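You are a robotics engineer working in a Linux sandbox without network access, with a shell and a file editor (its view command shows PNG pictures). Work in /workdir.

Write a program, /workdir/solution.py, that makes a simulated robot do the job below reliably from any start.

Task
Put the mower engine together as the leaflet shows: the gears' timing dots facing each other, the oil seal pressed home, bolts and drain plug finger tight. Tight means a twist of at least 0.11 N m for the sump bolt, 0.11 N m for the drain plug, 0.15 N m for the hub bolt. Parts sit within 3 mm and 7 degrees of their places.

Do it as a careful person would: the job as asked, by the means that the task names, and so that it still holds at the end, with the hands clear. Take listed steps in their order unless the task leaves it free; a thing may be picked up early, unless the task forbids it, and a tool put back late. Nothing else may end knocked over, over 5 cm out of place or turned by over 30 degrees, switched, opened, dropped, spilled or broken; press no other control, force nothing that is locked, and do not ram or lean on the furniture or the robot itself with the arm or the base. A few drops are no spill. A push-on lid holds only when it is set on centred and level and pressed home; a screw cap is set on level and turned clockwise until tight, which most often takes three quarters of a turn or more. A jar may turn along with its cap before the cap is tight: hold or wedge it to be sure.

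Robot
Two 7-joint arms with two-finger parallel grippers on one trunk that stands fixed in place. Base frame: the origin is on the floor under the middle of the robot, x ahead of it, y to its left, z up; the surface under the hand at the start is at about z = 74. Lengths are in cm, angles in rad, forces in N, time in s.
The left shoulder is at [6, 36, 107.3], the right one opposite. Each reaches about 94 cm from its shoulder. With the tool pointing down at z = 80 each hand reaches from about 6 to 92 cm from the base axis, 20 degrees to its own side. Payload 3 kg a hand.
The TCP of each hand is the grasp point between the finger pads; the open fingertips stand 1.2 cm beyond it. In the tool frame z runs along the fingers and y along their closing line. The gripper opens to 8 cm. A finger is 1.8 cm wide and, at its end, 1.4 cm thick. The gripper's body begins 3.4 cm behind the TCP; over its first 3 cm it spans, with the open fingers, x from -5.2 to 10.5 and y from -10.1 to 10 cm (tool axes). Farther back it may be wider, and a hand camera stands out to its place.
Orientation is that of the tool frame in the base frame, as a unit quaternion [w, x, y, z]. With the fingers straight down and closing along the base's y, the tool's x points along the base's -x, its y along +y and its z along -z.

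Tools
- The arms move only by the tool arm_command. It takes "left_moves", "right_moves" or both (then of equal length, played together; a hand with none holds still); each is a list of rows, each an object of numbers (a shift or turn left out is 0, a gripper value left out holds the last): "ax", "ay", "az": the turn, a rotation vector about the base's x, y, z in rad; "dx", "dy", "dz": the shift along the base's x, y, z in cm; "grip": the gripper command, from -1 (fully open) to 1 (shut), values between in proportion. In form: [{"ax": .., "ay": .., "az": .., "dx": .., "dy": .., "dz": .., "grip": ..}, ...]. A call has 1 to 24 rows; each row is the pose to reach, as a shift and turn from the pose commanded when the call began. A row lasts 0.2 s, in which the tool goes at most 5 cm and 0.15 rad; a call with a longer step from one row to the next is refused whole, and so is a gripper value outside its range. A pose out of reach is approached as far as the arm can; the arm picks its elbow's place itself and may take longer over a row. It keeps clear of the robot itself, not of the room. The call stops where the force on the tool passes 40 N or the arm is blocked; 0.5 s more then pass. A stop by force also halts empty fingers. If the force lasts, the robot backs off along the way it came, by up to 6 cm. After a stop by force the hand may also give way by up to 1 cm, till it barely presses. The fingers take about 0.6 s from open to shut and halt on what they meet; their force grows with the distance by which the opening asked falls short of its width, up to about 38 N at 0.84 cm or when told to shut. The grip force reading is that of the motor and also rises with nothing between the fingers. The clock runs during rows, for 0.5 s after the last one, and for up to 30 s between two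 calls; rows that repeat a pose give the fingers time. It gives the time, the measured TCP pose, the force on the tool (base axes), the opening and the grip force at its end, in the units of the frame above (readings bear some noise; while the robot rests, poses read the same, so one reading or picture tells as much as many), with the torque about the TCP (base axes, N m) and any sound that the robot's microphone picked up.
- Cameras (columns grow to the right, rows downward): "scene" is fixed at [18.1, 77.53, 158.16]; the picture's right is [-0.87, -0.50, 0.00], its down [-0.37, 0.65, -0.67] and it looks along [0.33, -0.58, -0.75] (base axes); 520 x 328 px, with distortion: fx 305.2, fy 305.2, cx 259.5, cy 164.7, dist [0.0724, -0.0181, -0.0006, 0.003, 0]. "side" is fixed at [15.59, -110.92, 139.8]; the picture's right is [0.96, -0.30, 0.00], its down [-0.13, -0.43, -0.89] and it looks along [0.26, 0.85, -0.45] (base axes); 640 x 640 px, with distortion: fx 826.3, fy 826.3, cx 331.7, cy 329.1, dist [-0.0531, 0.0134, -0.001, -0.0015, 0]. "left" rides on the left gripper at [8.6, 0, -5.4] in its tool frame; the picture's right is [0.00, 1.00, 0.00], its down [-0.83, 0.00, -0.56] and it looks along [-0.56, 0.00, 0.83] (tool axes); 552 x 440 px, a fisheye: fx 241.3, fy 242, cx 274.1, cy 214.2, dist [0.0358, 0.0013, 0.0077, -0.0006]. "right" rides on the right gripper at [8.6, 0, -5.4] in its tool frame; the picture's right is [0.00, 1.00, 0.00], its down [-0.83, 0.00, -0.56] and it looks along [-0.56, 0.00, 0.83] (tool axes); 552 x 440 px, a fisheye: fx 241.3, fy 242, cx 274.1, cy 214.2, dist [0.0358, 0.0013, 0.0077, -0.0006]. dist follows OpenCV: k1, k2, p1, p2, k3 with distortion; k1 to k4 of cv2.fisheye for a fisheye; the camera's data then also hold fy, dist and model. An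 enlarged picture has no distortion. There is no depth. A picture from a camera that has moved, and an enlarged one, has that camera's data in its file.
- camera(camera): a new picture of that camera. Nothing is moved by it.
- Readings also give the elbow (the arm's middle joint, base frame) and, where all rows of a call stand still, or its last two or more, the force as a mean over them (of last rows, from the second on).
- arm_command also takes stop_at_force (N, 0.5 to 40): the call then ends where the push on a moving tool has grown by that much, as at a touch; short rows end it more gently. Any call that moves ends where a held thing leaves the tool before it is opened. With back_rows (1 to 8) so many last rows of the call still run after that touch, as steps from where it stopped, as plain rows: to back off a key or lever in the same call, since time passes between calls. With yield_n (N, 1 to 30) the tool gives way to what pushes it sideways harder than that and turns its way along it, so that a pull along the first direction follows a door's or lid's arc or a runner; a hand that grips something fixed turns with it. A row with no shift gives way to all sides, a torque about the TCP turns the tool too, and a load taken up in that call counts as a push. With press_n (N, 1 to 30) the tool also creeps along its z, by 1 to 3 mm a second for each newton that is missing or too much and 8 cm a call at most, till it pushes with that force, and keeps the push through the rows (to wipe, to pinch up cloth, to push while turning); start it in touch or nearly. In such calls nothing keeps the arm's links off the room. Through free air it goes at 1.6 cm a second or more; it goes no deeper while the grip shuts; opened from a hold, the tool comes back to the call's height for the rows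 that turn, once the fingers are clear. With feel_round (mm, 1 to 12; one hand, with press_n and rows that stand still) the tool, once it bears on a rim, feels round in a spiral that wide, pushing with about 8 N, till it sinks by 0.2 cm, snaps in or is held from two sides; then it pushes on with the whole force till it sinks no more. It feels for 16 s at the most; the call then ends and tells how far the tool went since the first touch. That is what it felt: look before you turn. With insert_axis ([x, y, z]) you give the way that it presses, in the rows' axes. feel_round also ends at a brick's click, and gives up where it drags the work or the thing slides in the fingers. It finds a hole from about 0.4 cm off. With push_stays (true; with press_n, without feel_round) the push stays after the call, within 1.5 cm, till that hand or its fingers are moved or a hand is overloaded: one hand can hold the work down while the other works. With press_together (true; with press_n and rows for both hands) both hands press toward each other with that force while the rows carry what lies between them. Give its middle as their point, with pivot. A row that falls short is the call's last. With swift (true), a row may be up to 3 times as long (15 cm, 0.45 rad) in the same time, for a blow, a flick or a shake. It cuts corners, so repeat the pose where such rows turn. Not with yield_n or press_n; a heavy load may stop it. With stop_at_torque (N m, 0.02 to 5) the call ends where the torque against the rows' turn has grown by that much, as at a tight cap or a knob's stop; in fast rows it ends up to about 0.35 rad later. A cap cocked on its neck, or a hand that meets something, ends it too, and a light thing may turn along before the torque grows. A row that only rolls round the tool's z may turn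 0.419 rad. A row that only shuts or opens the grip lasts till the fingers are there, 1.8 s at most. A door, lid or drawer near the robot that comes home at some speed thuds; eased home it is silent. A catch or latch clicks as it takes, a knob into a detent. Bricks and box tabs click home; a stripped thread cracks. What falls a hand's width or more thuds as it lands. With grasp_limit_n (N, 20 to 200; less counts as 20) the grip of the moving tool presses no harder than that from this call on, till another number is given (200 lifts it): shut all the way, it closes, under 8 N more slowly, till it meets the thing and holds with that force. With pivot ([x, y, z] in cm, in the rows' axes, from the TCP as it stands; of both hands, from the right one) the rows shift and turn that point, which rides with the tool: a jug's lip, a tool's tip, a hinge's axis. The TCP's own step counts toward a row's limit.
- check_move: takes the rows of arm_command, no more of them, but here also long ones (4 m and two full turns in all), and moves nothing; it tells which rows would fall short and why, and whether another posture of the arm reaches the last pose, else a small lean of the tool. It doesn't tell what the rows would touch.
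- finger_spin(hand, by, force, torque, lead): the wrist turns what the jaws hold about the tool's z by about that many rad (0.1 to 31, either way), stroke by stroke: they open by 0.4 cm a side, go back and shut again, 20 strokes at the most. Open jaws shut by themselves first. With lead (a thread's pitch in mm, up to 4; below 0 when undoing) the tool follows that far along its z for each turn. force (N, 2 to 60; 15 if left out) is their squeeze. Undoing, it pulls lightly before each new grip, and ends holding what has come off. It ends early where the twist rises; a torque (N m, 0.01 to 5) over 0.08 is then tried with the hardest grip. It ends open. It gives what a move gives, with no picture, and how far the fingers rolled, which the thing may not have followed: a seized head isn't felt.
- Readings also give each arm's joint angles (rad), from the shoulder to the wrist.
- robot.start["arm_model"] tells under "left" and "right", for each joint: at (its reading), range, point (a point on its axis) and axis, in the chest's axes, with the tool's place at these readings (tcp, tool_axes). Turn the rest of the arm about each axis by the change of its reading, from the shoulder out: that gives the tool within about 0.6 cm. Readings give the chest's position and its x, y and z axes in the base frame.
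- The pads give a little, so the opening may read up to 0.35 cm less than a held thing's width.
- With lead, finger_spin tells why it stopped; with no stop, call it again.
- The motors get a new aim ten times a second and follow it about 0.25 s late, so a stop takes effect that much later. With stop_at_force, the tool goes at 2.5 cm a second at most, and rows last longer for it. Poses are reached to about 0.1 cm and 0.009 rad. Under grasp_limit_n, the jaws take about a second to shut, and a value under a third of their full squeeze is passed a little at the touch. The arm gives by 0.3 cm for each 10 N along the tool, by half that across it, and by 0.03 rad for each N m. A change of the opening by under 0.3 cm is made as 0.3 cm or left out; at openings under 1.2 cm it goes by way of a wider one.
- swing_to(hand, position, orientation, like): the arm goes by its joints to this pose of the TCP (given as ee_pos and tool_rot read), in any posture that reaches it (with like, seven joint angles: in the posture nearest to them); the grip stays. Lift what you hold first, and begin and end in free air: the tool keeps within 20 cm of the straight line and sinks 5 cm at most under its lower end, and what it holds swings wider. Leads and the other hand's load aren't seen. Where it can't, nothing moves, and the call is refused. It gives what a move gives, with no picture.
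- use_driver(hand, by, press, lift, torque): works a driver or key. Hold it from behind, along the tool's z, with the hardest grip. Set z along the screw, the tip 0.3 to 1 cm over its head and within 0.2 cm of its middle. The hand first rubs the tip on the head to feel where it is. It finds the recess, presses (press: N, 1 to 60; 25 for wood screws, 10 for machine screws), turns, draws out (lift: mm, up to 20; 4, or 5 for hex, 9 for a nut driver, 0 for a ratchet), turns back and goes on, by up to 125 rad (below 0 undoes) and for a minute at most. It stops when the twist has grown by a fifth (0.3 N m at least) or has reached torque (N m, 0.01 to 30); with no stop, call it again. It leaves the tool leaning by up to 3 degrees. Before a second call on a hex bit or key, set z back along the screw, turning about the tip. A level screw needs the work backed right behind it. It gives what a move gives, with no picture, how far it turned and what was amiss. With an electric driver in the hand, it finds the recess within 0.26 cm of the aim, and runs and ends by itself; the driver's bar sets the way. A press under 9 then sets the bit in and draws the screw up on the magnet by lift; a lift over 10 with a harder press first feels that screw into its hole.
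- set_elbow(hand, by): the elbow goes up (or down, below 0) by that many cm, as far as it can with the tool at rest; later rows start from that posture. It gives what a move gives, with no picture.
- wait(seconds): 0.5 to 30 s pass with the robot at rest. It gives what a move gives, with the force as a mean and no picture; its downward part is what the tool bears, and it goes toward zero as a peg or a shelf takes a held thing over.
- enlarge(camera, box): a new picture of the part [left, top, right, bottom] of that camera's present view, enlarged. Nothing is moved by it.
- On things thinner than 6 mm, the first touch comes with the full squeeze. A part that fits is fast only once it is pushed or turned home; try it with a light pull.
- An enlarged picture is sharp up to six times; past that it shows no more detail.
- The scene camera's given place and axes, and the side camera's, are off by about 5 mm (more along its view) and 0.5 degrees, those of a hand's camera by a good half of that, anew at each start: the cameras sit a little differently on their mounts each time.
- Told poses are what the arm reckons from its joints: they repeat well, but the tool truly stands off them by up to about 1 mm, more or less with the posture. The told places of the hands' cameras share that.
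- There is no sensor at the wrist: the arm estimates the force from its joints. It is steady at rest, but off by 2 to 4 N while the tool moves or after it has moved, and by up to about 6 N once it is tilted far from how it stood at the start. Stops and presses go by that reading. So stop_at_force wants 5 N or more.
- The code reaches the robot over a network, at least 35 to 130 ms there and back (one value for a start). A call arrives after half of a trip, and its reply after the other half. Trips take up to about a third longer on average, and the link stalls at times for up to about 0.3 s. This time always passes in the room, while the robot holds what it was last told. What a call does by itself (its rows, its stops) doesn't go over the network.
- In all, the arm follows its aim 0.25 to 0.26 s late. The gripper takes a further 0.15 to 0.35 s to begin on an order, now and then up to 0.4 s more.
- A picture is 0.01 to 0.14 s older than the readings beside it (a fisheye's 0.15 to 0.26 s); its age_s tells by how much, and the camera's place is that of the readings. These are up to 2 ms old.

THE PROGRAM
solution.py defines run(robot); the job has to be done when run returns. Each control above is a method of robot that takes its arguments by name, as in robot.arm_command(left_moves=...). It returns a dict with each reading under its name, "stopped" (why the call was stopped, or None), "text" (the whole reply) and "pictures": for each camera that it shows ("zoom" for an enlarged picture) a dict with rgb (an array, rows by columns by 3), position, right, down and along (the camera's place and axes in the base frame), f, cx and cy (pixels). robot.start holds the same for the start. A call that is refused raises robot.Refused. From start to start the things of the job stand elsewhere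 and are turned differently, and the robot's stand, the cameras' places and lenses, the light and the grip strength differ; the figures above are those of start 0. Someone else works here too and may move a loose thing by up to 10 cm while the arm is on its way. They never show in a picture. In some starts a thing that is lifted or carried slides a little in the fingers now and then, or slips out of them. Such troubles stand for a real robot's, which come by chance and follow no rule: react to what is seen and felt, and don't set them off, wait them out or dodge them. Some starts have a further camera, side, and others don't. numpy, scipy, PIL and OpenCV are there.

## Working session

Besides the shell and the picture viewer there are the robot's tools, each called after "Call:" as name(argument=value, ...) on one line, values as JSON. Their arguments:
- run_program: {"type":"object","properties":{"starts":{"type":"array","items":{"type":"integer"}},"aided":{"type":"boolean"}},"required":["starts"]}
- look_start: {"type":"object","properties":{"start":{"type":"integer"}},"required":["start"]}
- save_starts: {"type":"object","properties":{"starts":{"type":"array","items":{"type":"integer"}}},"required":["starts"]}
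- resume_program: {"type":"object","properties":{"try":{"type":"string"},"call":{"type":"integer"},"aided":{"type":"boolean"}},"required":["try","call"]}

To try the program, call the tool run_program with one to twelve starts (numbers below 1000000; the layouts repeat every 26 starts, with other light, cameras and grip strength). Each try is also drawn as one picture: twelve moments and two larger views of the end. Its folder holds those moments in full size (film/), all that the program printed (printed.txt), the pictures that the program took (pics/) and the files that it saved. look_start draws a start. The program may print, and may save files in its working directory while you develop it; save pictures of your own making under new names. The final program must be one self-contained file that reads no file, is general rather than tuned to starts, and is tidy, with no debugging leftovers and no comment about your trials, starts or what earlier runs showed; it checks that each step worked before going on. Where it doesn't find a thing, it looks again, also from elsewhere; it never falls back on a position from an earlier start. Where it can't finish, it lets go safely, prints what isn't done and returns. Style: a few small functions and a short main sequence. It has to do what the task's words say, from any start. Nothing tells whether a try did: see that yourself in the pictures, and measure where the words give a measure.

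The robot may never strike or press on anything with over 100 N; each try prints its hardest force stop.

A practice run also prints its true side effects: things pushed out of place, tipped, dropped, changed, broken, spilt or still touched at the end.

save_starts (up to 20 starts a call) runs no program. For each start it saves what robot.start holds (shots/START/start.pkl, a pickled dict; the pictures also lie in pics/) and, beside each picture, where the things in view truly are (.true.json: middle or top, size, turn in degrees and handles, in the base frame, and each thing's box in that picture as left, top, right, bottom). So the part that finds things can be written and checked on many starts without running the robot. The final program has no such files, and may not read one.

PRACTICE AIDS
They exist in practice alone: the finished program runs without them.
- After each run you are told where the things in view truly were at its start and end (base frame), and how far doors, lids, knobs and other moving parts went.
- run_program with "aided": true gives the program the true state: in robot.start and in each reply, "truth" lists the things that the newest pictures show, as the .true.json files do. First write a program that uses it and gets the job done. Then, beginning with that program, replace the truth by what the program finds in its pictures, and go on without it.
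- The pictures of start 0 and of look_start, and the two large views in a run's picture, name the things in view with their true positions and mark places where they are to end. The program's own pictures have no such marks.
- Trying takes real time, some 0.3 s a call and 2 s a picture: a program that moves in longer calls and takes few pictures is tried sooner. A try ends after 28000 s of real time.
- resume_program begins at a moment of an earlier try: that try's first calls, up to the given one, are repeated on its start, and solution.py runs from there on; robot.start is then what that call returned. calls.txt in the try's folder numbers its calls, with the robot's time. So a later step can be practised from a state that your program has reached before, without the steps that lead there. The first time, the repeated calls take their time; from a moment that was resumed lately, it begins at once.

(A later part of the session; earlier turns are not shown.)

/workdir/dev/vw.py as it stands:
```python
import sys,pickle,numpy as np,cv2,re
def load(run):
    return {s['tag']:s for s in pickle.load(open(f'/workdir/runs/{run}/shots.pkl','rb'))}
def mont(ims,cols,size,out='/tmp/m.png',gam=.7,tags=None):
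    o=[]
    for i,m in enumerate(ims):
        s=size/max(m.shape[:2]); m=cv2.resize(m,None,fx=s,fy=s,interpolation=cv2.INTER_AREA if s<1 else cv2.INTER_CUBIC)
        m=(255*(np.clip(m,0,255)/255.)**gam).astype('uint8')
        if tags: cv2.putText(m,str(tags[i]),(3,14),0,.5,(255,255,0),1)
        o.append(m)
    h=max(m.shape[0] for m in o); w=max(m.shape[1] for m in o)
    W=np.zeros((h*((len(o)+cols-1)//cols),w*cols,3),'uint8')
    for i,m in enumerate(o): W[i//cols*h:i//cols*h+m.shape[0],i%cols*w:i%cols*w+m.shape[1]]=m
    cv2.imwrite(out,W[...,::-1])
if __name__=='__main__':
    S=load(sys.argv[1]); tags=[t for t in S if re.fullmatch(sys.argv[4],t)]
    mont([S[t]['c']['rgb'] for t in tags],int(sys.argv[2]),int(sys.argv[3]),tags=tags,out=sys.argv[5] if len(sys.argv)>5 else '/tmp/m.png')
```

```bash
cd /workdir; dev/lg 039_start0 417 470 . 210
```

```text
>> install 417 t724 sump bolt
>> approach 417 t724 sump bolt@[-17.2,-26.8,0.7] right cost 4.7 w0.769999991707599
 418 t731 arm_c l 9x[0.0,0.0,18.04] -> [5.35,9.25,34.1] side -165 tilt 68.3 F[-2.0,1.0,-3.4] o2.47 g0.1
 419 t734 swing l -> [-22.92,59.34,38.12] side -180 tilt 0.0 F[0.7,-0.2,-1.9] o2.47 g0.0 dq 0.03
 420 t737 swing r -> [-16.83,-26.65,33.99] side -170 tilt 30.1 F[-1.5,1.8,-0.7] o1.63 g0.2 dq 0.02
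 421 t739 arm_c r 2x[0.0,0.0,0.0] g8.0 -> [-16.8,-26.74,34.0] side -170 tilt 30.0 F[-1.7,1.5,-0.3] o7.99 g0.0
 423 t741 arm_c r 8x[-0.01,-0.03,-21.42] -> [-16.87,-26.75,12.58] side -170 tilt 30.1 F[0.1,0.8,0.3] o7.99 g0.1
 fit_0424_096_sumpbolt share 0.82 at [-19.625 -27.405 0.476] yaw 89.0 axis [0.974 0.201 0.108] moved [-0.051 -0.053 0.114] turned [1.609 0.591 2.247]
 fit_0424_097_sumpbolt share 0.81 at [-19.599 -27.409 0.361] yaw 86.9 axis [0.973 0.204 0.113] moved [-0.026 -0.057 0.002] turned [-1.077 -0.182 2.087]
 425 t742 arm_c r 3x[0.06,-0.06,-1.58,-0.0,0.0,0.04] -> [-16.78,-26.84,11.02] side -168 tilt 30.0 F[-0.9,0.7,0.8] o7.99 g0.1
 426 t746 arm_c r 8x[0.0,0.0,-5.93] {'saf': 10.0} -> [-16.82,-26.81,5.03] side -168 tilt 30.0 F[-0.6,0.8,-0.9] o7.99 g0.1
 fit_0427_098_sumpbolt share 0.84 at [-19.61 -27.443 0.44 ] yaw -59.9 axis [0.971 0.209 0.113] moved [-0.011 -0.004 0.08 ] turned [4.673 0.969 0.843]
 fit_0427_099_sumpbolt share 0.83 at [-19.593 -27.441 0.368] yaw -60.3 axis [0.971 0.209 0.113] moved [ 0.006 -0.002 0.009] turned [4.133 0.865 0.828]
>> pick 427 t746 sump bolt@[-17.1,-26.9,0.7] right cost 4.7 w0.769999991707599
 428 t750 arm_c r 2x[0.0,0.0,0.0] g1.7 -> [-16.81,-26.8,5.04] side -168 tilt 30.0 F[-1.0,0.3,-0.9] o1.66 g0.1
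 429 t752 arm_c r 9x[0.0,0.0,-3.49,0.0,-0.0,0.01] {'saf': 10.0} -> [-16.78,-26.81,1.58] side -168 tilt 30.1 F[-0.6,-0.6,1.3] o1.66 g0.0
 430 t754 arm_c r 2x[0.0,0.0,0.0] g0.0 {'grasp_limit_n': 200} -> [-16.79,-26.81,1.58] side -168 tilt 30.1 F[-0.7,-0.5,1.1] o0.65 g38.6
>> insert 430 t754 sump bolt@[-17.1,-26.9,0.7] right cost 4.7 w0.769999991707599 
 431 t756 arm_c r 9x[0.0,0.0,6.16] -> [-16.79,-26.82,7.72] side -168 tilt 30.1 F[0.1,-0.5,-0.1] o0.65 g38.0
 432 t758 swing r -> [-11.82,-23.0,8.74] side -142 tilt 31.5 F[-0.7,2.5,-0.3] o0.65 g37.5 dq 0.02
 433 t759 swing r -> [-7.16,-18.74,9.62] side -120 tilt 34.4 F[0.0,1.2,1.1] o0.65 g37.8 dq 0.03
 434 t761 swing r -> [-2.85,-14.22,9.94] side -103 tilt 39.2 F[-0.5,1.0,-2.0] o0.65 g37.8 dq 0.03
 435 t762 swing r -> [1.27,-9.61,15.89] side -82 tilt 45.4 F[0.2,0.3,0.1] o0.65 g38.4 dq 0.03
 436 t764 swing r -> [4.99,-5.35,15.87] side -45 tilt 53.2 F[-0.5,0.7,-1.1] o0.65 g38.6 dq 0.04
 437 t765 arm_c r 4x[0.0,0.0,-1.03] {'saf': 10.0} -> [4.98,-5.38,14.85] side -45 tilt 53.2 F[0.1,0.2,0.5] o0.65 g37.7
 fit_0438_100_sumpbolt share 0.81 at [ 4.344 -4.832 11.867] yaw 105.3 axis [-0.003 0.003 1. ] moved [ 0.031 -0.049 -0.048] turned [-0.001 0.001 0.213]
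 fit_0438_101_sumpbolt share 0.84 at [ 4.26 -4.749 11.887] yaw 104.9 axis [ 0.028 -0.02 0.999] moved [-0.053 0.034 -0.028] turned [ 1.341 1.744 -0.202]
 fit_0440_102_cover share 0.68 at [0.003 0.033 8.253] yaw 0.1 moved [0.003 0.113 0.013]
 441 t767 arm_c r 3x[-0.03,0.07,-0.23] -> [4.94,-5.32,14.61] side -45 tilt 53.2 F[0.3,1.1,0.1] o0.65 g37.9
 442 t770 arm_c r 18x[0.0,0.0,-3.78] {'saf': 10} -> [4.96,-5.34,12.6] side -45 tilt 53.2 F[0.3,0.5,0.6] o0.65 g38.2 stopped in row 12 (right hand): TOUCH
 443 t771 arm_c r 10x[-0.02,0.01,-1.77] {'saf': 10} -> [4.95,-5.35,12.6] side -45 tilt 53.2 F[0.0,0.4,1.0] o0.65 g37.5 stopped in row 3 (right hand): TOUCH
 444 t773 arm_c r 5x[-0.01,0.02,2.41] {'saf': 10.0} -> [4.95,-5.34,14.95] side -45 tilt 53.6 F[0.4,0.6,0.4] o0.65 g38.1
 fit_0445_103_sumpbolt share 0.80 at [ 4.304 -4.764 11.971] yaw 105.1 axis [ 0.001 -0.003 1. ] moved [ 0.002 0.009 -0.002] turned [-0. 0.001 -0.216]
 fit_0445_104_sumpbolt share 0.84 at [ 4.213 -4.658 11.987] yaw 105.8 axis [ 0.022 -0.042 0.999] moved [-0.088 0.115 0.014] turned [2.232 1.187 0.493]
 fit_0447_105_cover share 0.69 at [0.013 0.074 8.241] yaw 0.1 moved [0.013 0.074 0.001]
 448 t775 arm_c r 3x[0.01,0.04,-0.42] -> [4.94,-5.35,14.55] side -45 tilt 53.6 F[-0.2,-0.4,0.4] o0.65 g37.6
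 449 t778 arm_c r 18x[0.0,0.0,-3.78] {'saf': 10} -> [4.97,-5.33,12.59] side -45 tilt 53.6 F[0.8,0.9,1.2] o0.65 g37.9 stopped in row 12 (right hand): TOUCH
 450 t779 arm_c r 10x[-0.02,0.03,-1.77] {'saf': 10} -> [4.97,-5.34,12.59] side -45 tilt 53.6 F[0.7,0.7,1.0] o0.65 g38.1 stopped in row 3 (right hand): TOUCH
 451 t781 arm_c r 5x[-0.02,0.04,2.41] {'saf': 10.0} -> [4.94,-5.26,14.97] side -45 tilt 53.7 F[-0.5,-1.1,0.3] o0.65 g37.8
 fit_0452_106_sumpbolt share 0.80 at [ 4.298 -4.642 12.004] yaw 109.9 axis [ 0.002 -0.004 1. ] moved [0.006 0.04 0.012] turned [-0.003 0.004 -1.2 ]
 fit_0452_107_sumpbolt share 0.83 at [ 4.211 -4.536 12.024] yaw 111.0 axis [ 0.02 -0.048 0.999] moved [-0.081 0.146 0.032] turned [ 2.53 1.009 -0.062]
 fit_0454_108_cover share 0.69 at [-0.042 0.18 8.254] yaw 0.1 moved [-0.042 0.1 0.014]
 455 t783 arm_c r 3x[0.06,0.08,-0.39] -> [5.01,-5.19,14.61] side -45 tilt 53.6 F[0.0,-0.7,0.0] o0.65 g38.1
 456 t786 arm_c r 18x[0.0,0.0,-3.78] {'saf': 10} -> [4.99,-5.26,12.59] side -45 tilt 53.7 F[1.2,-0.9,-0.6] o0.65 g37.6 stopped in row 11 (right hand): TOUCH
 457 t787 arm_c r 10x[0.02,0.03,-1.76] {'saf': 10} -> [4.99,-5.27,12.6] side -45 tilt 53.6 F[1.6,-0.1,-1.0] o0.65 g38.0 stopped in row 3 (right hand): TOUCH
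 458 t789 arm_c r 5x[0.02,0.04,2.41] {'saf': 10.0} -> [5.04,-5.08,14.97] side -45 tilt 53.4 F[0.8,0.5,-2.4] o0.65 g37.7
 fit_0459_109_sumpbolt share 0.79 at [ 4.406 -4.487 11.988] yaw 97.8 axis [0.001 0.002 1. ] moved [ 0.007 -0.009 -0.003] turned [-0. -0. -0.158]
 fit_0459_110_sumpbolt share 0.84 at [ 4.297 -4.393 12.009] yaw 97.5 axis [ 0.036 -0.023 0.999] moved [-0.103 0.085 0.019] turned [ 1.393 1.97 -0.381]
 fit_0461_111_cover share 0.67 at [-0.04 0.206 8.268] yaw 0.1 moved [-0.04 0.126 0.028]
 462 t791 arm_c r 3x[-0.26,0.03,-0.38] -> [4.75,-5.11,14.64] side -45 tilt 53.4 F[0.8,0.2,-0.7] o0.65 g37.8
 463 t793 arm_c r 18x[0.0,0.0,-3.78] {'saf': 10} -> [4.79,-5.11,14.23] side -45 tilt 53.4 F[-0.4,0.6,-0.4] o0.65 g38.3 stopped in row 5 (right hand): TOUCH
 464 t794 arm_c r 16x[-0.02,-0.09,-3.38] {'saf': 10} -> [4.79,-5.11,14.23] side -45 tilt 53.4 F[-0.4,0.9,-0.3] o0.65 g37.6 stopped in row 3 (right hand): TOUCH
 465 t795 arm_c r 3x[-0.02,-0.09,0.8] {'saf': 10.0} -> [4.75,-5.1,14.98] side -45 tilt 53.4 F[0.9,0.5,-1.4] o0.65 g37.9
 fit_0466_112_sumpbolt share 0.83 at [ 4.117 -4.51 12.021] yaw 116.1 axis [0.001 0.002 1. ] moved [ 0.001 -0.003 0.023] turned [0. 0.001 0.32 ]
 fit_0466_113_sumpbolt share 0.84 at [ 4.033 -4.416 12.04 ] yaw 116.2 axis [ 0.022 -0.026 0.999] moved [-0.083 0.091 0.043] turned [1.59 1.157 0.432]
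 fit_0468_114_cover share 0.69 at [0.026 0.123 8.255] yaw 0.1 moved [0.026 0.123 0.015]
 469 t797 arm_c r 3x[0.2,0.04,-0.43] -> [4.97,-5.09,14.55] side -45 tilt 53.4 F[0.3,1.2,-0.8] o0.65 g37.9
 470 t799 arm_c r 18x[0.0,0.0,-3.78] {'saf': 10} -> [4.98,-5.12,14.19] side -45 tilt 53.3 F[0.1,0.5,-0.5] o0.65 g38.6 stopped in row 5 (right hand): TOUCH
```

```bash
cd /workdir; dev/lg 039_start0 545 620 '^>>|TOUCH|fit_.*(cover)|Trouble' 190 | head -50
```

```text
>> install 545 t936 sump bolt
>> make_way 545 t936 
>> approach 545 t936 sump bolt@[-17.6,-38.3,0.7] right cost 5.5 wNone
>> pick 555 t956 sump bolt@[-17.8,-38.2,0.7] right cost 5.5 wNone
>> set_down 558 t962 
>> approach 573 t986 sump bolt@[-8.1,22.1,0.7] left cost 2.7 w0.769999991707599
>> pick 583 t1010 sump bolt@[-8.1,22.1,0.7] left cost 2.7 w0.769999991707599
>> insert 586 t1017 sump bolt@[-8.1,22.1,0.7] left cost 2.7 w0.769999991707599 
 fit_0597_149_cover share 0.80 at [-0.022 -0.001 8.151] yaw 0.1 moved [ 0.058 -0.001 0.031]
 599 t1036 arm_c l 18x[0.0,0.0,-3.78] {'saf': 10} -> [-8.53,-5.37,12.44] side 45 tilt 68.9 F[0.0,2.7,2.2] o0.62 g37.5 stopped in row 12 (left hand): TOUCH
 600 t1037 arm_c l 9x[-0.01,-0.02,-1.67] {'saf': 10} -> [-8.55,-5.38,12.44] side 45 tilt 69.1 F[-0.7,2.5,1.8] o0.62 g37.8 stopped in row 3 (left hand): TOUCH
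 fit_0604_152_cover share 0.81 at [-0.028 -0.041 8.168] yaw 0.1 moved [ 0.052 -0.041 0.048]
 606 t1044 arm_c l 18x[0.0,0.0,-3.78] {'saf': 10} -> [-8.53,-5.41,12.46] side 45 tilt 68.1 F[-1.7,0.9,2.5] o0.62 g37.7 stopped in row 12 (left hand): TOUCH
 607 t1045 arm_c l 9x[-0.0,0.01,-1.68,0.0,-0.01,-0.0] {'saf': 10} -> [-8.54,-5.41,12.45] side 45 tilt 68.3 F[-1.4,0.8,2.1] o0.62 g38.5 stopped in row 3 (left hand): TOUCH
 fit_0611_155_cover share 0.81 at [-0.037 -0.026 8.173] yaw 0.1 moved [-0.037 -0.026 0.053]
 613 t1051 arm_c l 18x[0.0,0.0,-3.78] {'saf': 10} -> [-8.39,-5.4,14.18] side 45 tilt 68.8 F[1.2,1.5,1.7] o0.62 g38.3 stopped in row 4 (left hand): TOUCH
 614 t1052 arm_c l 16x[-0.02,0.01,-3.4] {'saf': 10} -> [-8.4,-5.41,14.18] side 45 tilt 68.8 F[0.6,1.5,1.7] o0.62 g37.8 stopped in row 3 (left hand): TOUCH
 fit_0618_158_cover share 0.81 at [-0.01 -0.031 8.157] yaw 0.1 moved [-0.01 -0.031 0.037]
 620 t1058 arm_c l 18x[0.0,0.0,-3.78] {'saf': 10} -> [-8.62,-5.4,12.45] side 45 tilt 68.8 F[0.2,1.6,2.4] o0.62 g38.5 stopped in row 12 (left hand): TOUCH
```

```bash
cd /workdir; dev/lg 039_start5 163 175 . 190; dev/lg 039_start5 225 256 . 190
```

```text
>> install 163 t323 governor gear
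>> approach 163 t323 governor gear@[14.4,11.3,1.1] left cost 3.5 w1.6
 164 t327 arm_c l 10x[0.0,0.0,22.2] -> [-5.47,-2.55,34.13] side 45 tilt 39.8 F[0.8,-2.9,1.3] o2.89 g0.0
 165 t329 swing l -> [14.39,11.34,34.03] side 39 tilt 0.1 F[1.5,-2.4,1.6] o2.89 g0.0 dq 0.10
 166 t331 arm_c l 2x[0.0,0.0,0.0] g8.0 -> [14.32,11.26,34.07] side 39 tilt 0.1 F[0.8,-2.3,1.6] o8.02 g0.0
 168 t334 arm_c l 8x[0.01,-0.02,-20.44] -> [14.4,11.32,13.67] side 39 tilt 0.1 F[1.9,-2.6,2.1] o8.02 g0.1
 fit_0169_038_governorgear share 0.96 at [14.478 11.252 0.043] yaw -5.7 moved [ 0.048 -0.008 -0.011] turned [ 0. 0. -0.171]
 170 t335 arm_c l 3x[0.04,0.01,-2.55] -> [14.41,11.35,11.07] side 39 tilt 0.1 F[0.3,-2.4,1.1] o8.02 g0.2
 171 t338 arm_c l 7x[0.0,0.0,-4.96] {'saf': 10.0} -> [14.45,11.34,6.1] side 39 tilt 0.1 F[0.5,-1.9,0.1] o8.02 g0.1
 fit_0172_039_governorgear share 0.55 at [14.478 11.253 0.044] yaw -5.7 moved [-0. 0.001 0.001] turned [ 0. 0. -0.857]
>> pick 172 t338 governor gear@[14.5,11.3,1.1] left cost 3.5 w1.6
 173 t340 arm_c l 2x[0.0,0.0,0.0] g2.5 -> [14.45,11.34,6.11] side 39 tilt 0.1 F[0.4,-2.0,-0.1] o2.55 g0.0
 174 t343 arm_c l 9x[0.01,0.01,-3.5] {'saf': 10.0} -> [14.44,11.32,2.59] side 39 tilt 0.1 F[-0.8,-0.6,-0.8] o2.55 g0.0
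 175 t344 arm_c l 2x[0.0,0.0,0.0] g0.0 {'grasp_limit_n': 200} -> [14.43,11.32,2.6] side 39 tilt 0.1 F[-0.8,-0.8,-1.0] o0.0 g29.1
>> install 225 t449 washer
>> approach 225 t449 washer@[-13.4,-21.4,1.6] left cost 3.5 w3.8
 226 t455 arm_c l 10x[0.0,0.0,21.67] -> [-4.88,3.94,34.04] side 157 tilt 15.0 F[-0.1,-1.2,1.9] o2.43 g0.1
 227 t457 swing l -> [-13.45,-21.37,34.08] side -180 tilt 0.1 F[0.8,-0.9,1.9] o2.43 g0.1 dq 0.04
 228 t459 arm_c l 2x[0.0,0.0,0.0] g8.0 -> [-13.45,-21.35,34.08] side -180 tilt 0.1 F[0.8,-1.2,1.9] o7.98 g0.1
 230 t461 arm_c l 8x[-0.02,0.02,-20.34] -> [-13.41,-21.33,13.74] side -180 tilt 0.2 F[1.4,-1.7,0.8] o7.98 g0.1
 fit_0231_049_washer share 0.72 at [-13.447 -21.413 1.366] yaw -0.0 moved [-0.042 0.004 -0.058]
 232 t463 arm_c l 3x[-0.01,-0.03,-2.66] -> [-13.46,-21.39,11.1] side -180 tilt 0.2 F[1.8,-1.0,0.1] o7.98 g0.1
 233 t466 arm_c l 7x[0.0,0.0,-4.88] {'saf': 10.0} -> [-13.46,-21.41,6.19] side -180 tilt 0.1 F[2.3,0.6,1.8] o7.98 g0.2
 fit_0234_050_washer share 0.78 at [-13.407 -21.369 1.307] yaw -0.0 moved [ 0.04 -0.016 -0.059]
>> pick 234 t466 washer@[-13.4,-21.4,1.5] left cost 3.5 w3.8
 235 t468 arm_c l 2x[0.0,0.0,0.0] g4.7 -> [-13.46,-21.41,6.19] side -180 tilt 0.1 F[2.2,0.5,1.8] o4.67 g0.1
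 236 t470 arm_c l 10x[0.04,0.06,-3.56] {'saf': 10.0} -> [-13.39,-21.34,2.69] side -180 tilt 0.1 F[1.6,-2.8,0.7] o4.67 g0.0
 237 t472 arm_c l 2x[0.0,0.0,0.0] g0.0 {'grasp_limit_n': 200} -> [-13.38,-21.35,2.65] side -180 tilt 0.0 F[1.7,-2.0,0.4] o3.69 g41.3
>> insert 237 t472 washer@[-13.4,-21.4,1.5] left cost 3.5 w3.8 
 238 t474 arm_c l 8x[0.0,0.0,5.24] -> [-13.43,-21.33,7.85] side -180 tilt 0.0 F[0.2,-2.8,0.1] o3.69 g40.6
 239 t476 swing l -> [-10.72,-19.26,7.82] side 158 tilt 0.3 F[0.6,-3.1,1.4] o3.69 g41.3 dq 0.03
 240 t477 swing l -> [-8.32,-17.0,7.85] side 135 tilt 0.3 F[0.2,-0.4,1.4] o3.69 g40.9 dq 0.01
 241 t479 swing l -> [-6.14,-14.47,7.92] side 113 tilt 0.2 F[0.5,-3.9,2.1] o3.69 g41.4 dq 0.01
 242 t480 swing l -> [-4.27,-11.83,15.19] side 90 tilt 0.3 F[0.4,-2.2,1.2] o3.69 g41.4 dq 0.05
 243 t482 swing l -> [-2.7,-8.96,15.13] side 68 tilt 0.1 F[-0.1,-2.8,1.0] o3.69 g41.1 dq 0.06
 244 t483 swing l -> [-1.53,-5.98,21.28] side 45 tilt 0.2 F[0.7,-2.2,-1.0] o3.69 g40.9 dq 0.04
 245 t484 swing l -> [-0.59,-2.95,21.23] side 23 tilt 0.3 F[3.7,-0.8,1.2] o3.69 g40.7 dq 0.01
 246 t486 swing l -> [0.02,0.14,21.25] side 0 tilt 0.2 F[0.6,-1.3,0.9] o3.69 g40.9 dq 0.05
 247 t487 arm_c l 4x[0.0,0.0,-1.0] {'saf': 10.0} -> [-0.07,0.07,20.28] side 0 tilt 0.2 F[2.2,-1.0,0.7] o3.69 g41.0
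 fit_0248_051_washer share 0.83 at [ 0.021 -0.05 18.973] yaw -179.8 axis [-0.002 -0.002 1. ] moved [0.034 0.001 0.036]
 fit_0248_052_washer share 0.82 at [ 0.026 -0.037 18.955] yaw -179.8 axis [0.013 0.003 1. ] moved [0.039 0.014 0.017] turned [-0.292 0.847 0.001]
 fit_0250_053_case share 0.85 at [ 0.097 -0.11 0.012] yaw -0.0 moved [ 0.017 -0.03 0.012]
 251 t489 arm_c l 3x[0.09,-0.12,-0.42] -> [0.04,-0.05,19.81] side 0 tilt 0.2 F[1.2,-0.3,1.5] o3.69 g40.7
 252 t494 arm_c l 21x[0.0,0.0,-4.65] {'saf': 10} -> [0.02,-0.02,15.16] side 0 tilt 0.2 F[0.9,0.0,3.0] o3.69 g41.3
 253 t495 arm_c l 2x[0.0,0.0,0.0] g4.6 -> [0.02,-0.02,15.16] side 0 tilt 0.2 F[1.2,0.0,2.8] o4.56 g0.0
 254 t497 arm_c l 7x[0.01,-0.03,2.45] -> [0.03,-0.01,17.64] side 0 tilt 0.2 F[0.3,-1.1,0.2] o4.56 g0.1
>> gauge 254 t497 washer@[0.0,0.0,9.4] 6.20
 fit_0256_054_case share 0.82 at [ 0.105 -0.108 -0.001] yaw -0.0 moved [ 0.025 -0.028 -0.001]
 fit_0256_055_washer share 0.50 at [ 0.103 -0.117 13.133] yaw -0.0 moved [-0.002 -0.009 0.034]
GAUGE washer 3.93 z 13.13
Trouble: the washer sits 3.9 cm too high.
>> withdraw 256 t497
```

```bash
cd /workdir; cat dev/fits.py; python3 dev/fits.py 039_start5 3 480 '0169_038|0172_039|0256_055'; grep -n TRUTH runs/039_start5/log.txt | cut -c1-300 | tail -3; ls runs/039_start5 | head -20
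```

```text
import sys,glob,re,cv2
sys.path.insert(0,'/workdir/dev')
from vw import mont
d=sorted(glob.glob(f'/workdir/runs/{sys.argv[1]}*'),key=len)[0]
fs=[f for f in sorted(glob.glob(d+'/*.jpg')) if re.search(sys.argv[4],f.split('/')[-1])]
print(len(fs))
mont([cv2.imread(f)[...,::-1] for f in fs[:24]],int(sys.argv[2]),int(sys.argv[3]),gam=1,tags=[f.split('/')[-1][4:-4] for f in fs])
3
148:  TRUTH [('camshaft', [0.01, 5.43, 6.38], 0.0, 0)]
180:  TRUTH [('oil strainer', [-5.39, -2.37, 7.28], 250.0, 0)]
250:  TRUTH [('governor gear', [-4.99, 4.13, 8.08], 106.0, 0), ('governor spool', [13.01, 3.13, 0.68], 204.0, 0)]
calls.txt
film
film.png
fit_0059_001_crankgear.jpg
fit_0059_002_crankgear.jpg
fit_0063_003_sumpbolt.jpg
fit_0063_004_sumpbolt.jpg
fit_0063_005_sumpbolt.jpg
fit_0063_006_sumpbolt.jpg
fit_0067_007_hubbolt.jpg
fit_0067_008_hubbolt.jpg
fit_0067_009_hubbolt.jpg
fit_0067_010_hubbolt.jpg
fit_0071_011_hubbolt.jpg
fit_0071_012_hubbolt.jpg
fit_0071_013_hubbolt.jpg
fit_0071_014_hubbolt.jpg
fit_0075_015_dowel.jpg
fit_0075_016_dowel.jpg
fit_0081_017_crankgear.jpg
```

View /tmp/m.png

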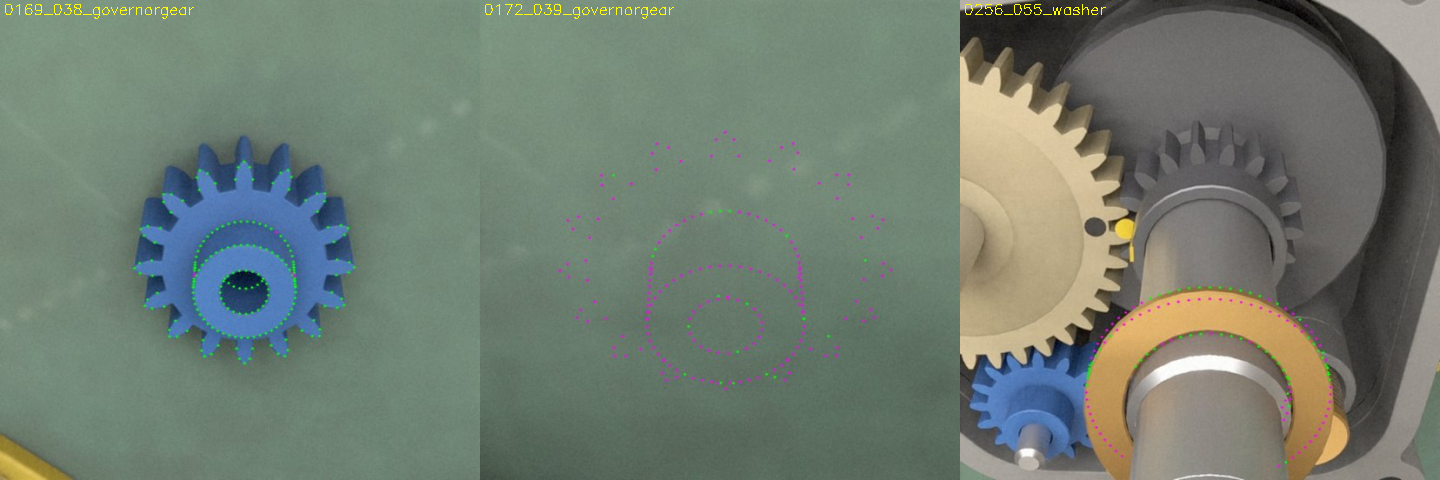

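```bash
cd /workdir; dev/lg 039_start9 92 104 . 170 | tail -16; dev/lg 039_start12 314 362 '^>>|TOUCH|fit_|Trouble| g[0-9.]+ ' 200 | head -40;  python3 dev/fits.py 039_start9 3 480 '_01(0[0-9]|[4-6][0-9])_.*(crankgear)'
```

```text
 fit_0093_018_crankgear share 0.96 at [-0.029 -0.039 18.976] yaw -0.1 axis [ 0.001 -0.003 1. ] moved [-0.033 -0.038 0.001] turned [ 0.146 0.034 -0.316]
 fit_0095_019_case share 0.82 at [ 0.02 0.05 -0.063] yaw 0.0 moved [0.02 0.05 0.057]
 96 t212 arm_c l 3x[0.04,0.08,-0.45] -> [-0.07,0.09,21.06] side 15 tilt 0.0 F[0.6,-1.2,-0.7] o3.02 g26.8
 97 t218 arm_c l 24x[0.0,0.0,-5.39] {'saf': 10} -> [-0.07,0.08,15.66] side 15 tilt 0.0 F[-1.0,0.1,-1.0] o3.02 g27.3
 98 t219 arm_c l 4x[0.0,0.0,-0.49] {'saf': 10} -> [-0.08,0.06,15.16] side 15 tilt 0.0 F[0.3,-0.3,1.3] o3.02 g26.5
 99 t220 arm_c l 2x[0.0,0.0,0.0] g3.9 -> [-0.08,0.06,15.17] side 15 tilt 0.0 F[0.3,-0.3,1.9] o3.92 g0.0
 100 t222 arm_c l 7x[-0.02,-0.02,2.5] -> [-0.08,0.07,17.65] side 15 tilt 0.0 F[-1.7,-0.2,1.3] o3.92 g0.0
>> gauge 100 t222 crank gear@[0.0,0.0,8.1] 7.17
 fit_0102_020_case share 0.81 at [ 0.001 0.054 -0.05 ] yaw 0.0 moved [0.001 0.054 0.07 ]
 fit_0102_021_crankgear share 0.62 at [-0.074 0.053 7.664] yaw 1.6 moved [ 0.006 -0.001 0.014] turned [0. 0. 1.556]
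GAUGE crank gear 0.71 z 7.71
Trouble: the crank gear sits 0.7 cm too high.
>> withdraw 102 t222
 103 t225 arm_c l 8x[0.0,0.0,16.4] -> [-0.12,0.05,34.13] side 15 tilt 0.1 F[-0.7,-0.5,0.8] o3.92 g0.1
>> take_stock 103 t225
 104 t227 swing l -> [-15.81,-33.72,34.07] side -60 tilt 15.0 F[-0.3,-0.3,1.0] o3.92 g0.0 dq 0.04
>> install 314 t527 gasket
>> approach 314 t527 gasket@[9.6,-28.9,1.3] right cost 8.5 w0.87
 316 t536 swing r -> [14.96,-28.68,34.08] side 98 tilt 50.1 F[0.4,-1.0,-1.1] o1.8 g0.1 dq 0.01
 317 t538 arm_c r 2x[0.0,0.0,0.0] g8.0 -> [14.96,-28.67,34.08] side 98 tilt 50.1 F[0.3,-0.9,-1.0] o8.0 g0.0
 fit_0320_074_gasket share 0.80 at [ 9.743 -29.011 1.216] yaw 0.2 moved [0.008 0.01 0.019] turned [ 0. 0. -0.027]
 fit_0323_075_gasket share 0.77 at [ 9.76 -29.044 1.276] yaw 0.3 moved [0.017 0.027 0.06 ] turned [0. 0. 0.135]
>> pick 323 t545 gasket@[9.8,-29.0,1.3] right cost 8.5 w0.87
 324 t547 arm_c r 2x[0.0,0.0,0.0] g1.8 -> [15.08,-28.85,5.47] side 98 tilt 50.1 F[1.1,-0.2,-1.0] o1.74 g0.0
 326 t551 arm_c r 2x[0.0,0.0,0.0] g0.0 {'grasp_limit_n': 20} -> [15.1,-28.87,2.05] side 98 tilt 50.0 F[1.1,-0.4,-0.1] o0.74 g25.6
>> insert 326 t551 gasket@[9.8,-29.0,1.3] right cost 8.5 w0.87 
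 328 t555 swing r -> [14.37,-20.98,11.74] side 98 tilt 50.3 F[1.5,-0.7,-1.3] o0.73 g25.8 dq 0.00
 329 t556 swing r -> [12.45,-13.34,20.72] side 98 tilt 50.3 F[1.4,-0.6,-0.7] o0.73 g25.9 dq 0.01
 330 t557 swing r -> [9.45,-6.3,20.79] side 98 tilt 50.4 F[0.8,-1.1,-1.6] o0.73 g25.2 dq 0.01
 331 t558 swing r -> [5.35,0.1,20.71] side 98 tilt 50.0 F[1.6,-0.3,-1.7] o0.73 g25.9 dq 0.04
 fit_0333_076_gasket share 0.26 at [-0.039 -0.054 9.965] yaw -0.7 axis [-0.003 -0.001 1. ] moved [-0.011 -0.067 -0.013] turned [ 0.003 0.001 -0.854]
 fit_0333_077_gasket share 0.32 at [-0.059 0.055 10.12 ] yaw -0.7 axis [0.018 0.038 0.999] moved [-0.031 0.042 0.142] turned [-2.225 1.192 -0.812]
 fit_0333_078_gasket share 0.89 at [ 0.044 -0.804 10.039] yaw 8.3 axis [-0.011 -0.002 1. ] moved [-0.001 -0.094 -0.089] turned [ 0.032 -0.45 0.458]
 fit_0335_079_case share 0.79 at [ 0.084 -0.115 0.093] yaw 0.2 moved [0.084 0.045 0.093]
 337 t568 arm_c r 9x[0.0,0.0,-1.59] {'saf': 10} -> [5.46,0.07,9.49] side 89 tilt 50.0 F[0.4,-0.3,0.0] o0.73 g25.3 stopped in row 7 (right hand): TOUCH
 338 t569 arm_c r 5x[-0.01,0.02,-0.73] {'saf': 10} -> [5.45,0.06,9.49] side 89 tilt 50.1 F[0.5,-0.5,-0.1] o0.73 g25.7 stopped in row 4 (right hand): TOUCH
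 fit_0340_080_gasket share 0.66 at [ 0.055 -0.204 10.195] yaw -0.7 axis [-0.001 -0.002 1. ] moved [-0.009 -0.104 0.101] turned [ 0.001 0.001 -0.925]
 fit_0340_081_gasket share 0.83 at [ 0.11 -0.081 10.142] yaw -0.0 axis [0.025 0.009 1. ] moved [0.047 0.019 0.048] turned [-0.625 1.483 -0.224]
 fit_0342_082_case share 0.81 at [ 0.039 -0.126 0.072] yaw 0.2 moved [ 0.039 0.034 -0.048]
 344 t574 arm_c r 9x[0.0,0.0,-1.59] {'saf': 10} -> [5.45,0.04,9.48] side 91 tilt 50.9 F[0.3,-0.9,-0.5] o0.73 g25.8 stopped in row 7 (right hand): TOUCH
 345 t576 arm_c r 5x[-0.04,0.04,-0.73] {'saf': 10} -> [5.44,0.05,9.48] side 91 tilt 50.7 F[1.0,-1.0,-0.8] o0.73 g25.7 stopped in row 4 (right hand): TOUCH
 fit_0347_083_gasket share 0.82 at [-0.016 -0.152 10.387] yaw -0.3 axis [ 0.001 -0. 1. ] moved [ 0.108 -0.021 0.196] turned [-0.001 0. -0.488]
 fit_0347_084_gasket share 0.87 at [-0.003 -0.132 10.242] yaw -0.2 axis [ 0.016 -0.014 1. ] moved [ 0.122 -0.001 0.051] turned [ 0.772 0.822 -0.356]
 fit_0349_085_case share 0.80 at [ 0.063 -0.109 0.053] yaw 0.2 moved [-0.017 -0.029 0.053]
 351 t581 arm_c r 9x[0.0,0.0,-1.59] {'saf': 10} -> [5.62,0.2,9.49] side 91 tilt 50.7 F[1.4,-0.5,0.2] o0.7 g24.8 stopped in row 6 (right hand): TOUCH
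 352 t582 arm_c r 7x[-0.02,-0.04,-1.06] {'saf': 10} -> [5.61,0.18,9.49] side 91 tilt 50.7 F[1.3,-1.2,-0.6] o0.7 g24.5 stopped in row 4 (right hand): TOUCH
 fit_0354_086_gasket share 0.63 at [ 0.136 -0.203 10.298] yaw -0.6 moved [ 0.06 -0.192 0.179] turned [-0. -0. -0.766]
 fit_0354_087_gasket share 0.84 at [ 0.181 -0.124 10.278] yaw -0.2 axis [0.042 0.006 0.999] moved [ 0.104 -0.114 0.16 ] turned [-0.323 2.388 -0.364]
 fit_0356_088_case share 0.83 at [ 0.04 -0.11 0.086] yaw 0.2 moved [-0.04 -0.03 -0.034]
 358 t587 arm_c r 9x[0.0,0.0,-1.59] {'saf': 10} -> [5.37,0.15,9.51] side 94 tilt 51.0 F[-0.2,-2.0,-0.6] o0.7 g24.7 stopped in row 6 (right hand): TOUCH
 359 t589 arm_c r 7x[-0.01,0.06,-1.06,0.0,-0.0,0.01] {'saf': 10} -> [5.37,0.16,9.51] side 95 tilt 51.2 F[0.3,-0.8,-1.1] o0.72 g25.3 stopped in row 4 (right hand): TOUCH
 fit_0361_089_gasket share 0.68 at [-0.14 -0.14 10.235] yaw -0.5 axis [0.002 0.001 1. ] moved [ 0.032 -0.183 0.14 ] turned [-0.002 -0.001 -0.755]
 fit_0361_090_gasket share 0.84 at [-0.108 -0.06 10.218] yaw -0.2 axis [0.035 0.008 0.999] moved [ 0.063 -0.104 0.123] turned [-0.388 1.875 -0.426]
 fit_0363_091_case share 0.81 at [ 0.034 -0.1 0.041] yaw 0.2 moved [-0.046 -0.02 0.041]
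2
```

View /tmp/m.png

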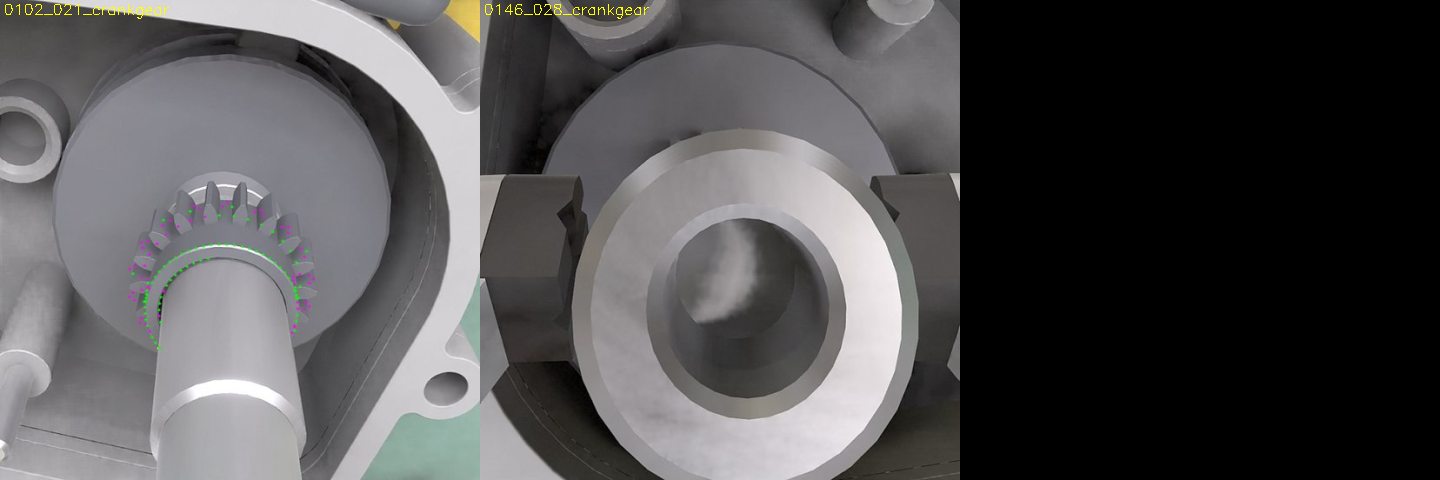

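```bash
cd /workdir; cat dev/lib.py; cat dev/ed.py; dev/lg 039_start9 122 200 '^>>|fit_.*crank|Trouble|CONFIRM|GAUGE' 200 | head -30
```

```text
"""dev: load all src modules into one namespace + drawing helpers"""
import sys,glob,pickle,re,time
sys.path.insert(0,'/workdir/dev')
for f in sorted(glob.glob('/workdir/src/[a-y]_*.py')):
    exec(compile(open(f).read(),f,'exec'),globals())
from vw import load,mont
np.set_printoptions(precision=3,suppress=True,linewidth=170)
def qpose(s): q=s['q']; return pose(s['p'],Rotation.from_quat([q[1],q[2],q[3],q[0]]).as_matrix())
def overlay(view,items,screens=(),crop=None,size=None):
    im=view.rgb.copy()
    allp=[]
    k=1 if crop is None else 2
    im=cv2.resize(im,None,fx=k,fy=k,interpolation=cv2.INTER_CUBIC)
    for model,T in items:
        P,n,_=view.model_edges(model,T,screens)
        if not len(P): continue
        px=view.pixels(P); off,ok=view.match(px,n,max(2,.05*view.scale(T[:3,3]))); allp.append(px)
        for u,o,f in zip(px,off,ok):
            u=(u+.5)*k-.5
            cv2.circle(im,(int(u[0]*16),int(u[1]*16)),12,(0,255,0) if f and abs(o)<max(1,.025*view.scale(T[:3,3])) else (255,0,255),-1,cv2.LINE_AA,4)
    if crop is not None and allp:
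        p=np.concatenate(allp)*k; c=(p.min(0)+p.max(0))/2; h=(p.max(0)-p.min(0)).max()/2*crop+10
        im=cv2.getRectSubPix(im,(int(2*h),int(2*h)),tuple(map(float,c)))
    return im
def show(T): return f'{T[:3,3]} yaw {np.degrees(heading(T[:3,0])):.2f} axis {T[:3,2]}'
import json
def truths(n):
    T={}
    for f in glob.glob(f'/workdir/shots/{n}/pics/*.true.json'):
        d=json.load(open(f))
        for t in (d if isinstance(d,list) else d['things']): T[(t['name'],tuple(t['centre']))]=t
    return list(T.values())
def true_bench(n):
    g=[t for t in truths(n) if 'gasket' in t['name']][0]['centre']; return flat(g[0]-8.1,g[1]+26.6,74)
def start(n): return pickle.load(open(f'/workdir/shots/{n}/start.pkl','rb'))
import os
def run_views(run, mounts=None):
    """call number -> View of each look of a run"""
    d=rundir(run); logs=[]
    with open(d+'/views.pkl','rb') as f:
        while True:
            try: logs.append(pickle.load(f))
            except EOFError: break
    pics=[(p,json.load(open(p[:-4]+'.json'))) for p in sorted(glob.glob(d+'/pics/*.png'),key=lambda p:int(p.split('/')[-1].split('_')[0])) if re.search('zoom|left|right',p.split('/')[-1])]
    out={}
    for l in logs[::-1]:
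        while pics:
            p,j=pics.pop()
            if np.allclose(j['position'],l['lens']['position'],atol=.02) and abs(j['f']-l['lens']['f'])<.5: break
        else: raise KeyError(l['call'])
        v=View({**l['lens'],'rgb':np.ascontiguousarray(cv2.imread(p)[...,::-1])},l['mount'],[(Model(HAND_BODY+fingers(l['opening'])),l['tool'])])
        v.tool,v.hand,v.call=l['tool'],l['hand'],l['call']; out[l['call']]=v
    return dict(sorted(out.items()))
def state(run,n): return pickle.load(open(rundir(run)+f'/state_{n:04d}.pkl','rb'))
def survey_run(n): return sorted(glob.glob(f'/workdir/runs/03[4-9]_start{n}'))[-1].split('/')[-1]
def rundir(run): return sorted(glob.glob(f'/workdir/runs/{run}*'),key=len)[0]
class _FakeRobot:
    Refused=RuntimeError
    def __init__(s,start): s.start=start
def offline(run,n):
    """Scene of a checkpoint, with hands that cannot move"""
    st=state(run,n); start=pickle.load(open(rundir(run)+'/start.pkl','rb')); r=_FakeRobot(start); readings=dict(start)
    hands=[Hand(r,k,readings) for k in ('left','right')]
    for h,m in zip(hands,st['mounts']): h.mount=m
    scene=Scene(hands); scene.place_engine(st['bench']); scene.bare=st.get('bare')
    for kind,frame,seated,prisms in st['things'][2:]:
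        t=Thing(kind,frame,LEAFLET if kind=='leaflet' else prisms and Model([Prism(*p,seen='') for p in prisms])); t.seated=seated; scene.things.append(t)
    return scene
def rel(scene,T): return inv(scene.bench)@T
def sub(p,a,b):
    p='/workdir/src/'+p if '/' not in p else p
    s=open(p).read(); assert s.count(a)==1,(p,a,s.count(a)); open(p,'w').write(s.replace(a,b))
def between(p,a,b,new):
    p='/workdir/src/'+p if '/' not in p else p
    s=open(p).read(); i=s.index(a); j=s.index(b,i) if b else len(s); open(p,'w').write(s[:i]+new+s[j:])
>> install 122 t256 crank gear
>> approach 122 t256 crank gear@[0.1,0.0,8.9] left cost 6.7 w3.1
 fit_0126_022_crankgear share 0.75 at [0.024 0.149 7.779] yaw 54.1 moved [ 0.037 0.02 -0.002] turned [ 0. 0. -0.916]
 fit_0129_023_crankgear share 0.75 at [0.025 0.149 7.777] yaw 54.1 moved [-0.029 0. -0.001] turned [0. 0. 0.739]
>> pick 129 t296 crank gear@[0.0,0.1,8.9] left cost 6.7 w3.1
>> insert 132 t301 crank gear@[0.0,0.1,8.9] left cost 6.7 w3.1 
 fit_0137_024_crankgear share 0.86 at [-0.042 0.034 19.052] yaw 0.4 axis [-0.001 -0. 1. ] moved [ 0.03 -0.042 -0.045] turned [-0. -0. 0.36]
 fit_0137_025_crankgear share 0.87 at [-0.076 0.002 19.056] yaw 0.2 axis [0.018 0.016 1. ] moved [-0.004 -0.073 -0.041] turned [-0.964 1.072 0.201]
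>> gauge 144 t325 crank gear@[0.0,0.0,8.1] 2.27
 fit_0146_028_crankgear share 0.00 at [ 0.1 -0.033 6.904] yaw 0.0 moved [0. 0. 0.]
Trouble: the crank gear is not seen in its place.
>> withdraw 146 t325
>> take_stock 147 t328
CONFIRM spool@[17.4,2.2,0.7] True [0.58] [0.89 0.97 0.01]
>> install 169 t389 crank gear
>> approach 169 t389 crank gear@[0.0,-0.0,8.1] left cost 8.7 w3.1
 fit_0174_031_crankgear share 0.73 at [0.062 0.018 6.984] yaw -2.4 moved [ 0.042 0.042 -0.011] turned [ 0. 0. -0.637]
 fit_0177_032_crankgear share 0.73 at [0.064 0.02 6.975] yaw -2.3 moved [-0.028 -0.028 -0.01 ] turned [ 0. 0. -0.683]
>> pick 177 t414 crank gear@[0.1,0.0,8.1] left cost 8.7 w3.1
>> insert 180 t419 crank gear@[0.1,0.0,8.1] left cost 8.7 w3.1 
 fit_0185_033_crankgear share 0.87 at [ 0.009 0.049 18.902] yaw 0.8 axis [ 0. -0. 1.] moved [ 0.01 0.025 -0.023] turned [ 0. -0. 0.921]
 fit_0185_034_crankgear share 0.87 at [ 0.007 0.052 18.9 ] yaw 0.8 axis [ 0.002 -0.002 1. ] moved [ 0.008 0.028 -0.025] turned [0.108 0.074 0.925]
>> gauge 192 t442 crank gear@[0.0,0.0,8.1] 2.27
 fit_0194_037_crankgear share 0.00 at [0.038 0.042 6.909] yaw 0.0 moved [0. 0. 0.]
Trouble: the crank gear is not seen in its place.
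>> withdraw 194 t442
```

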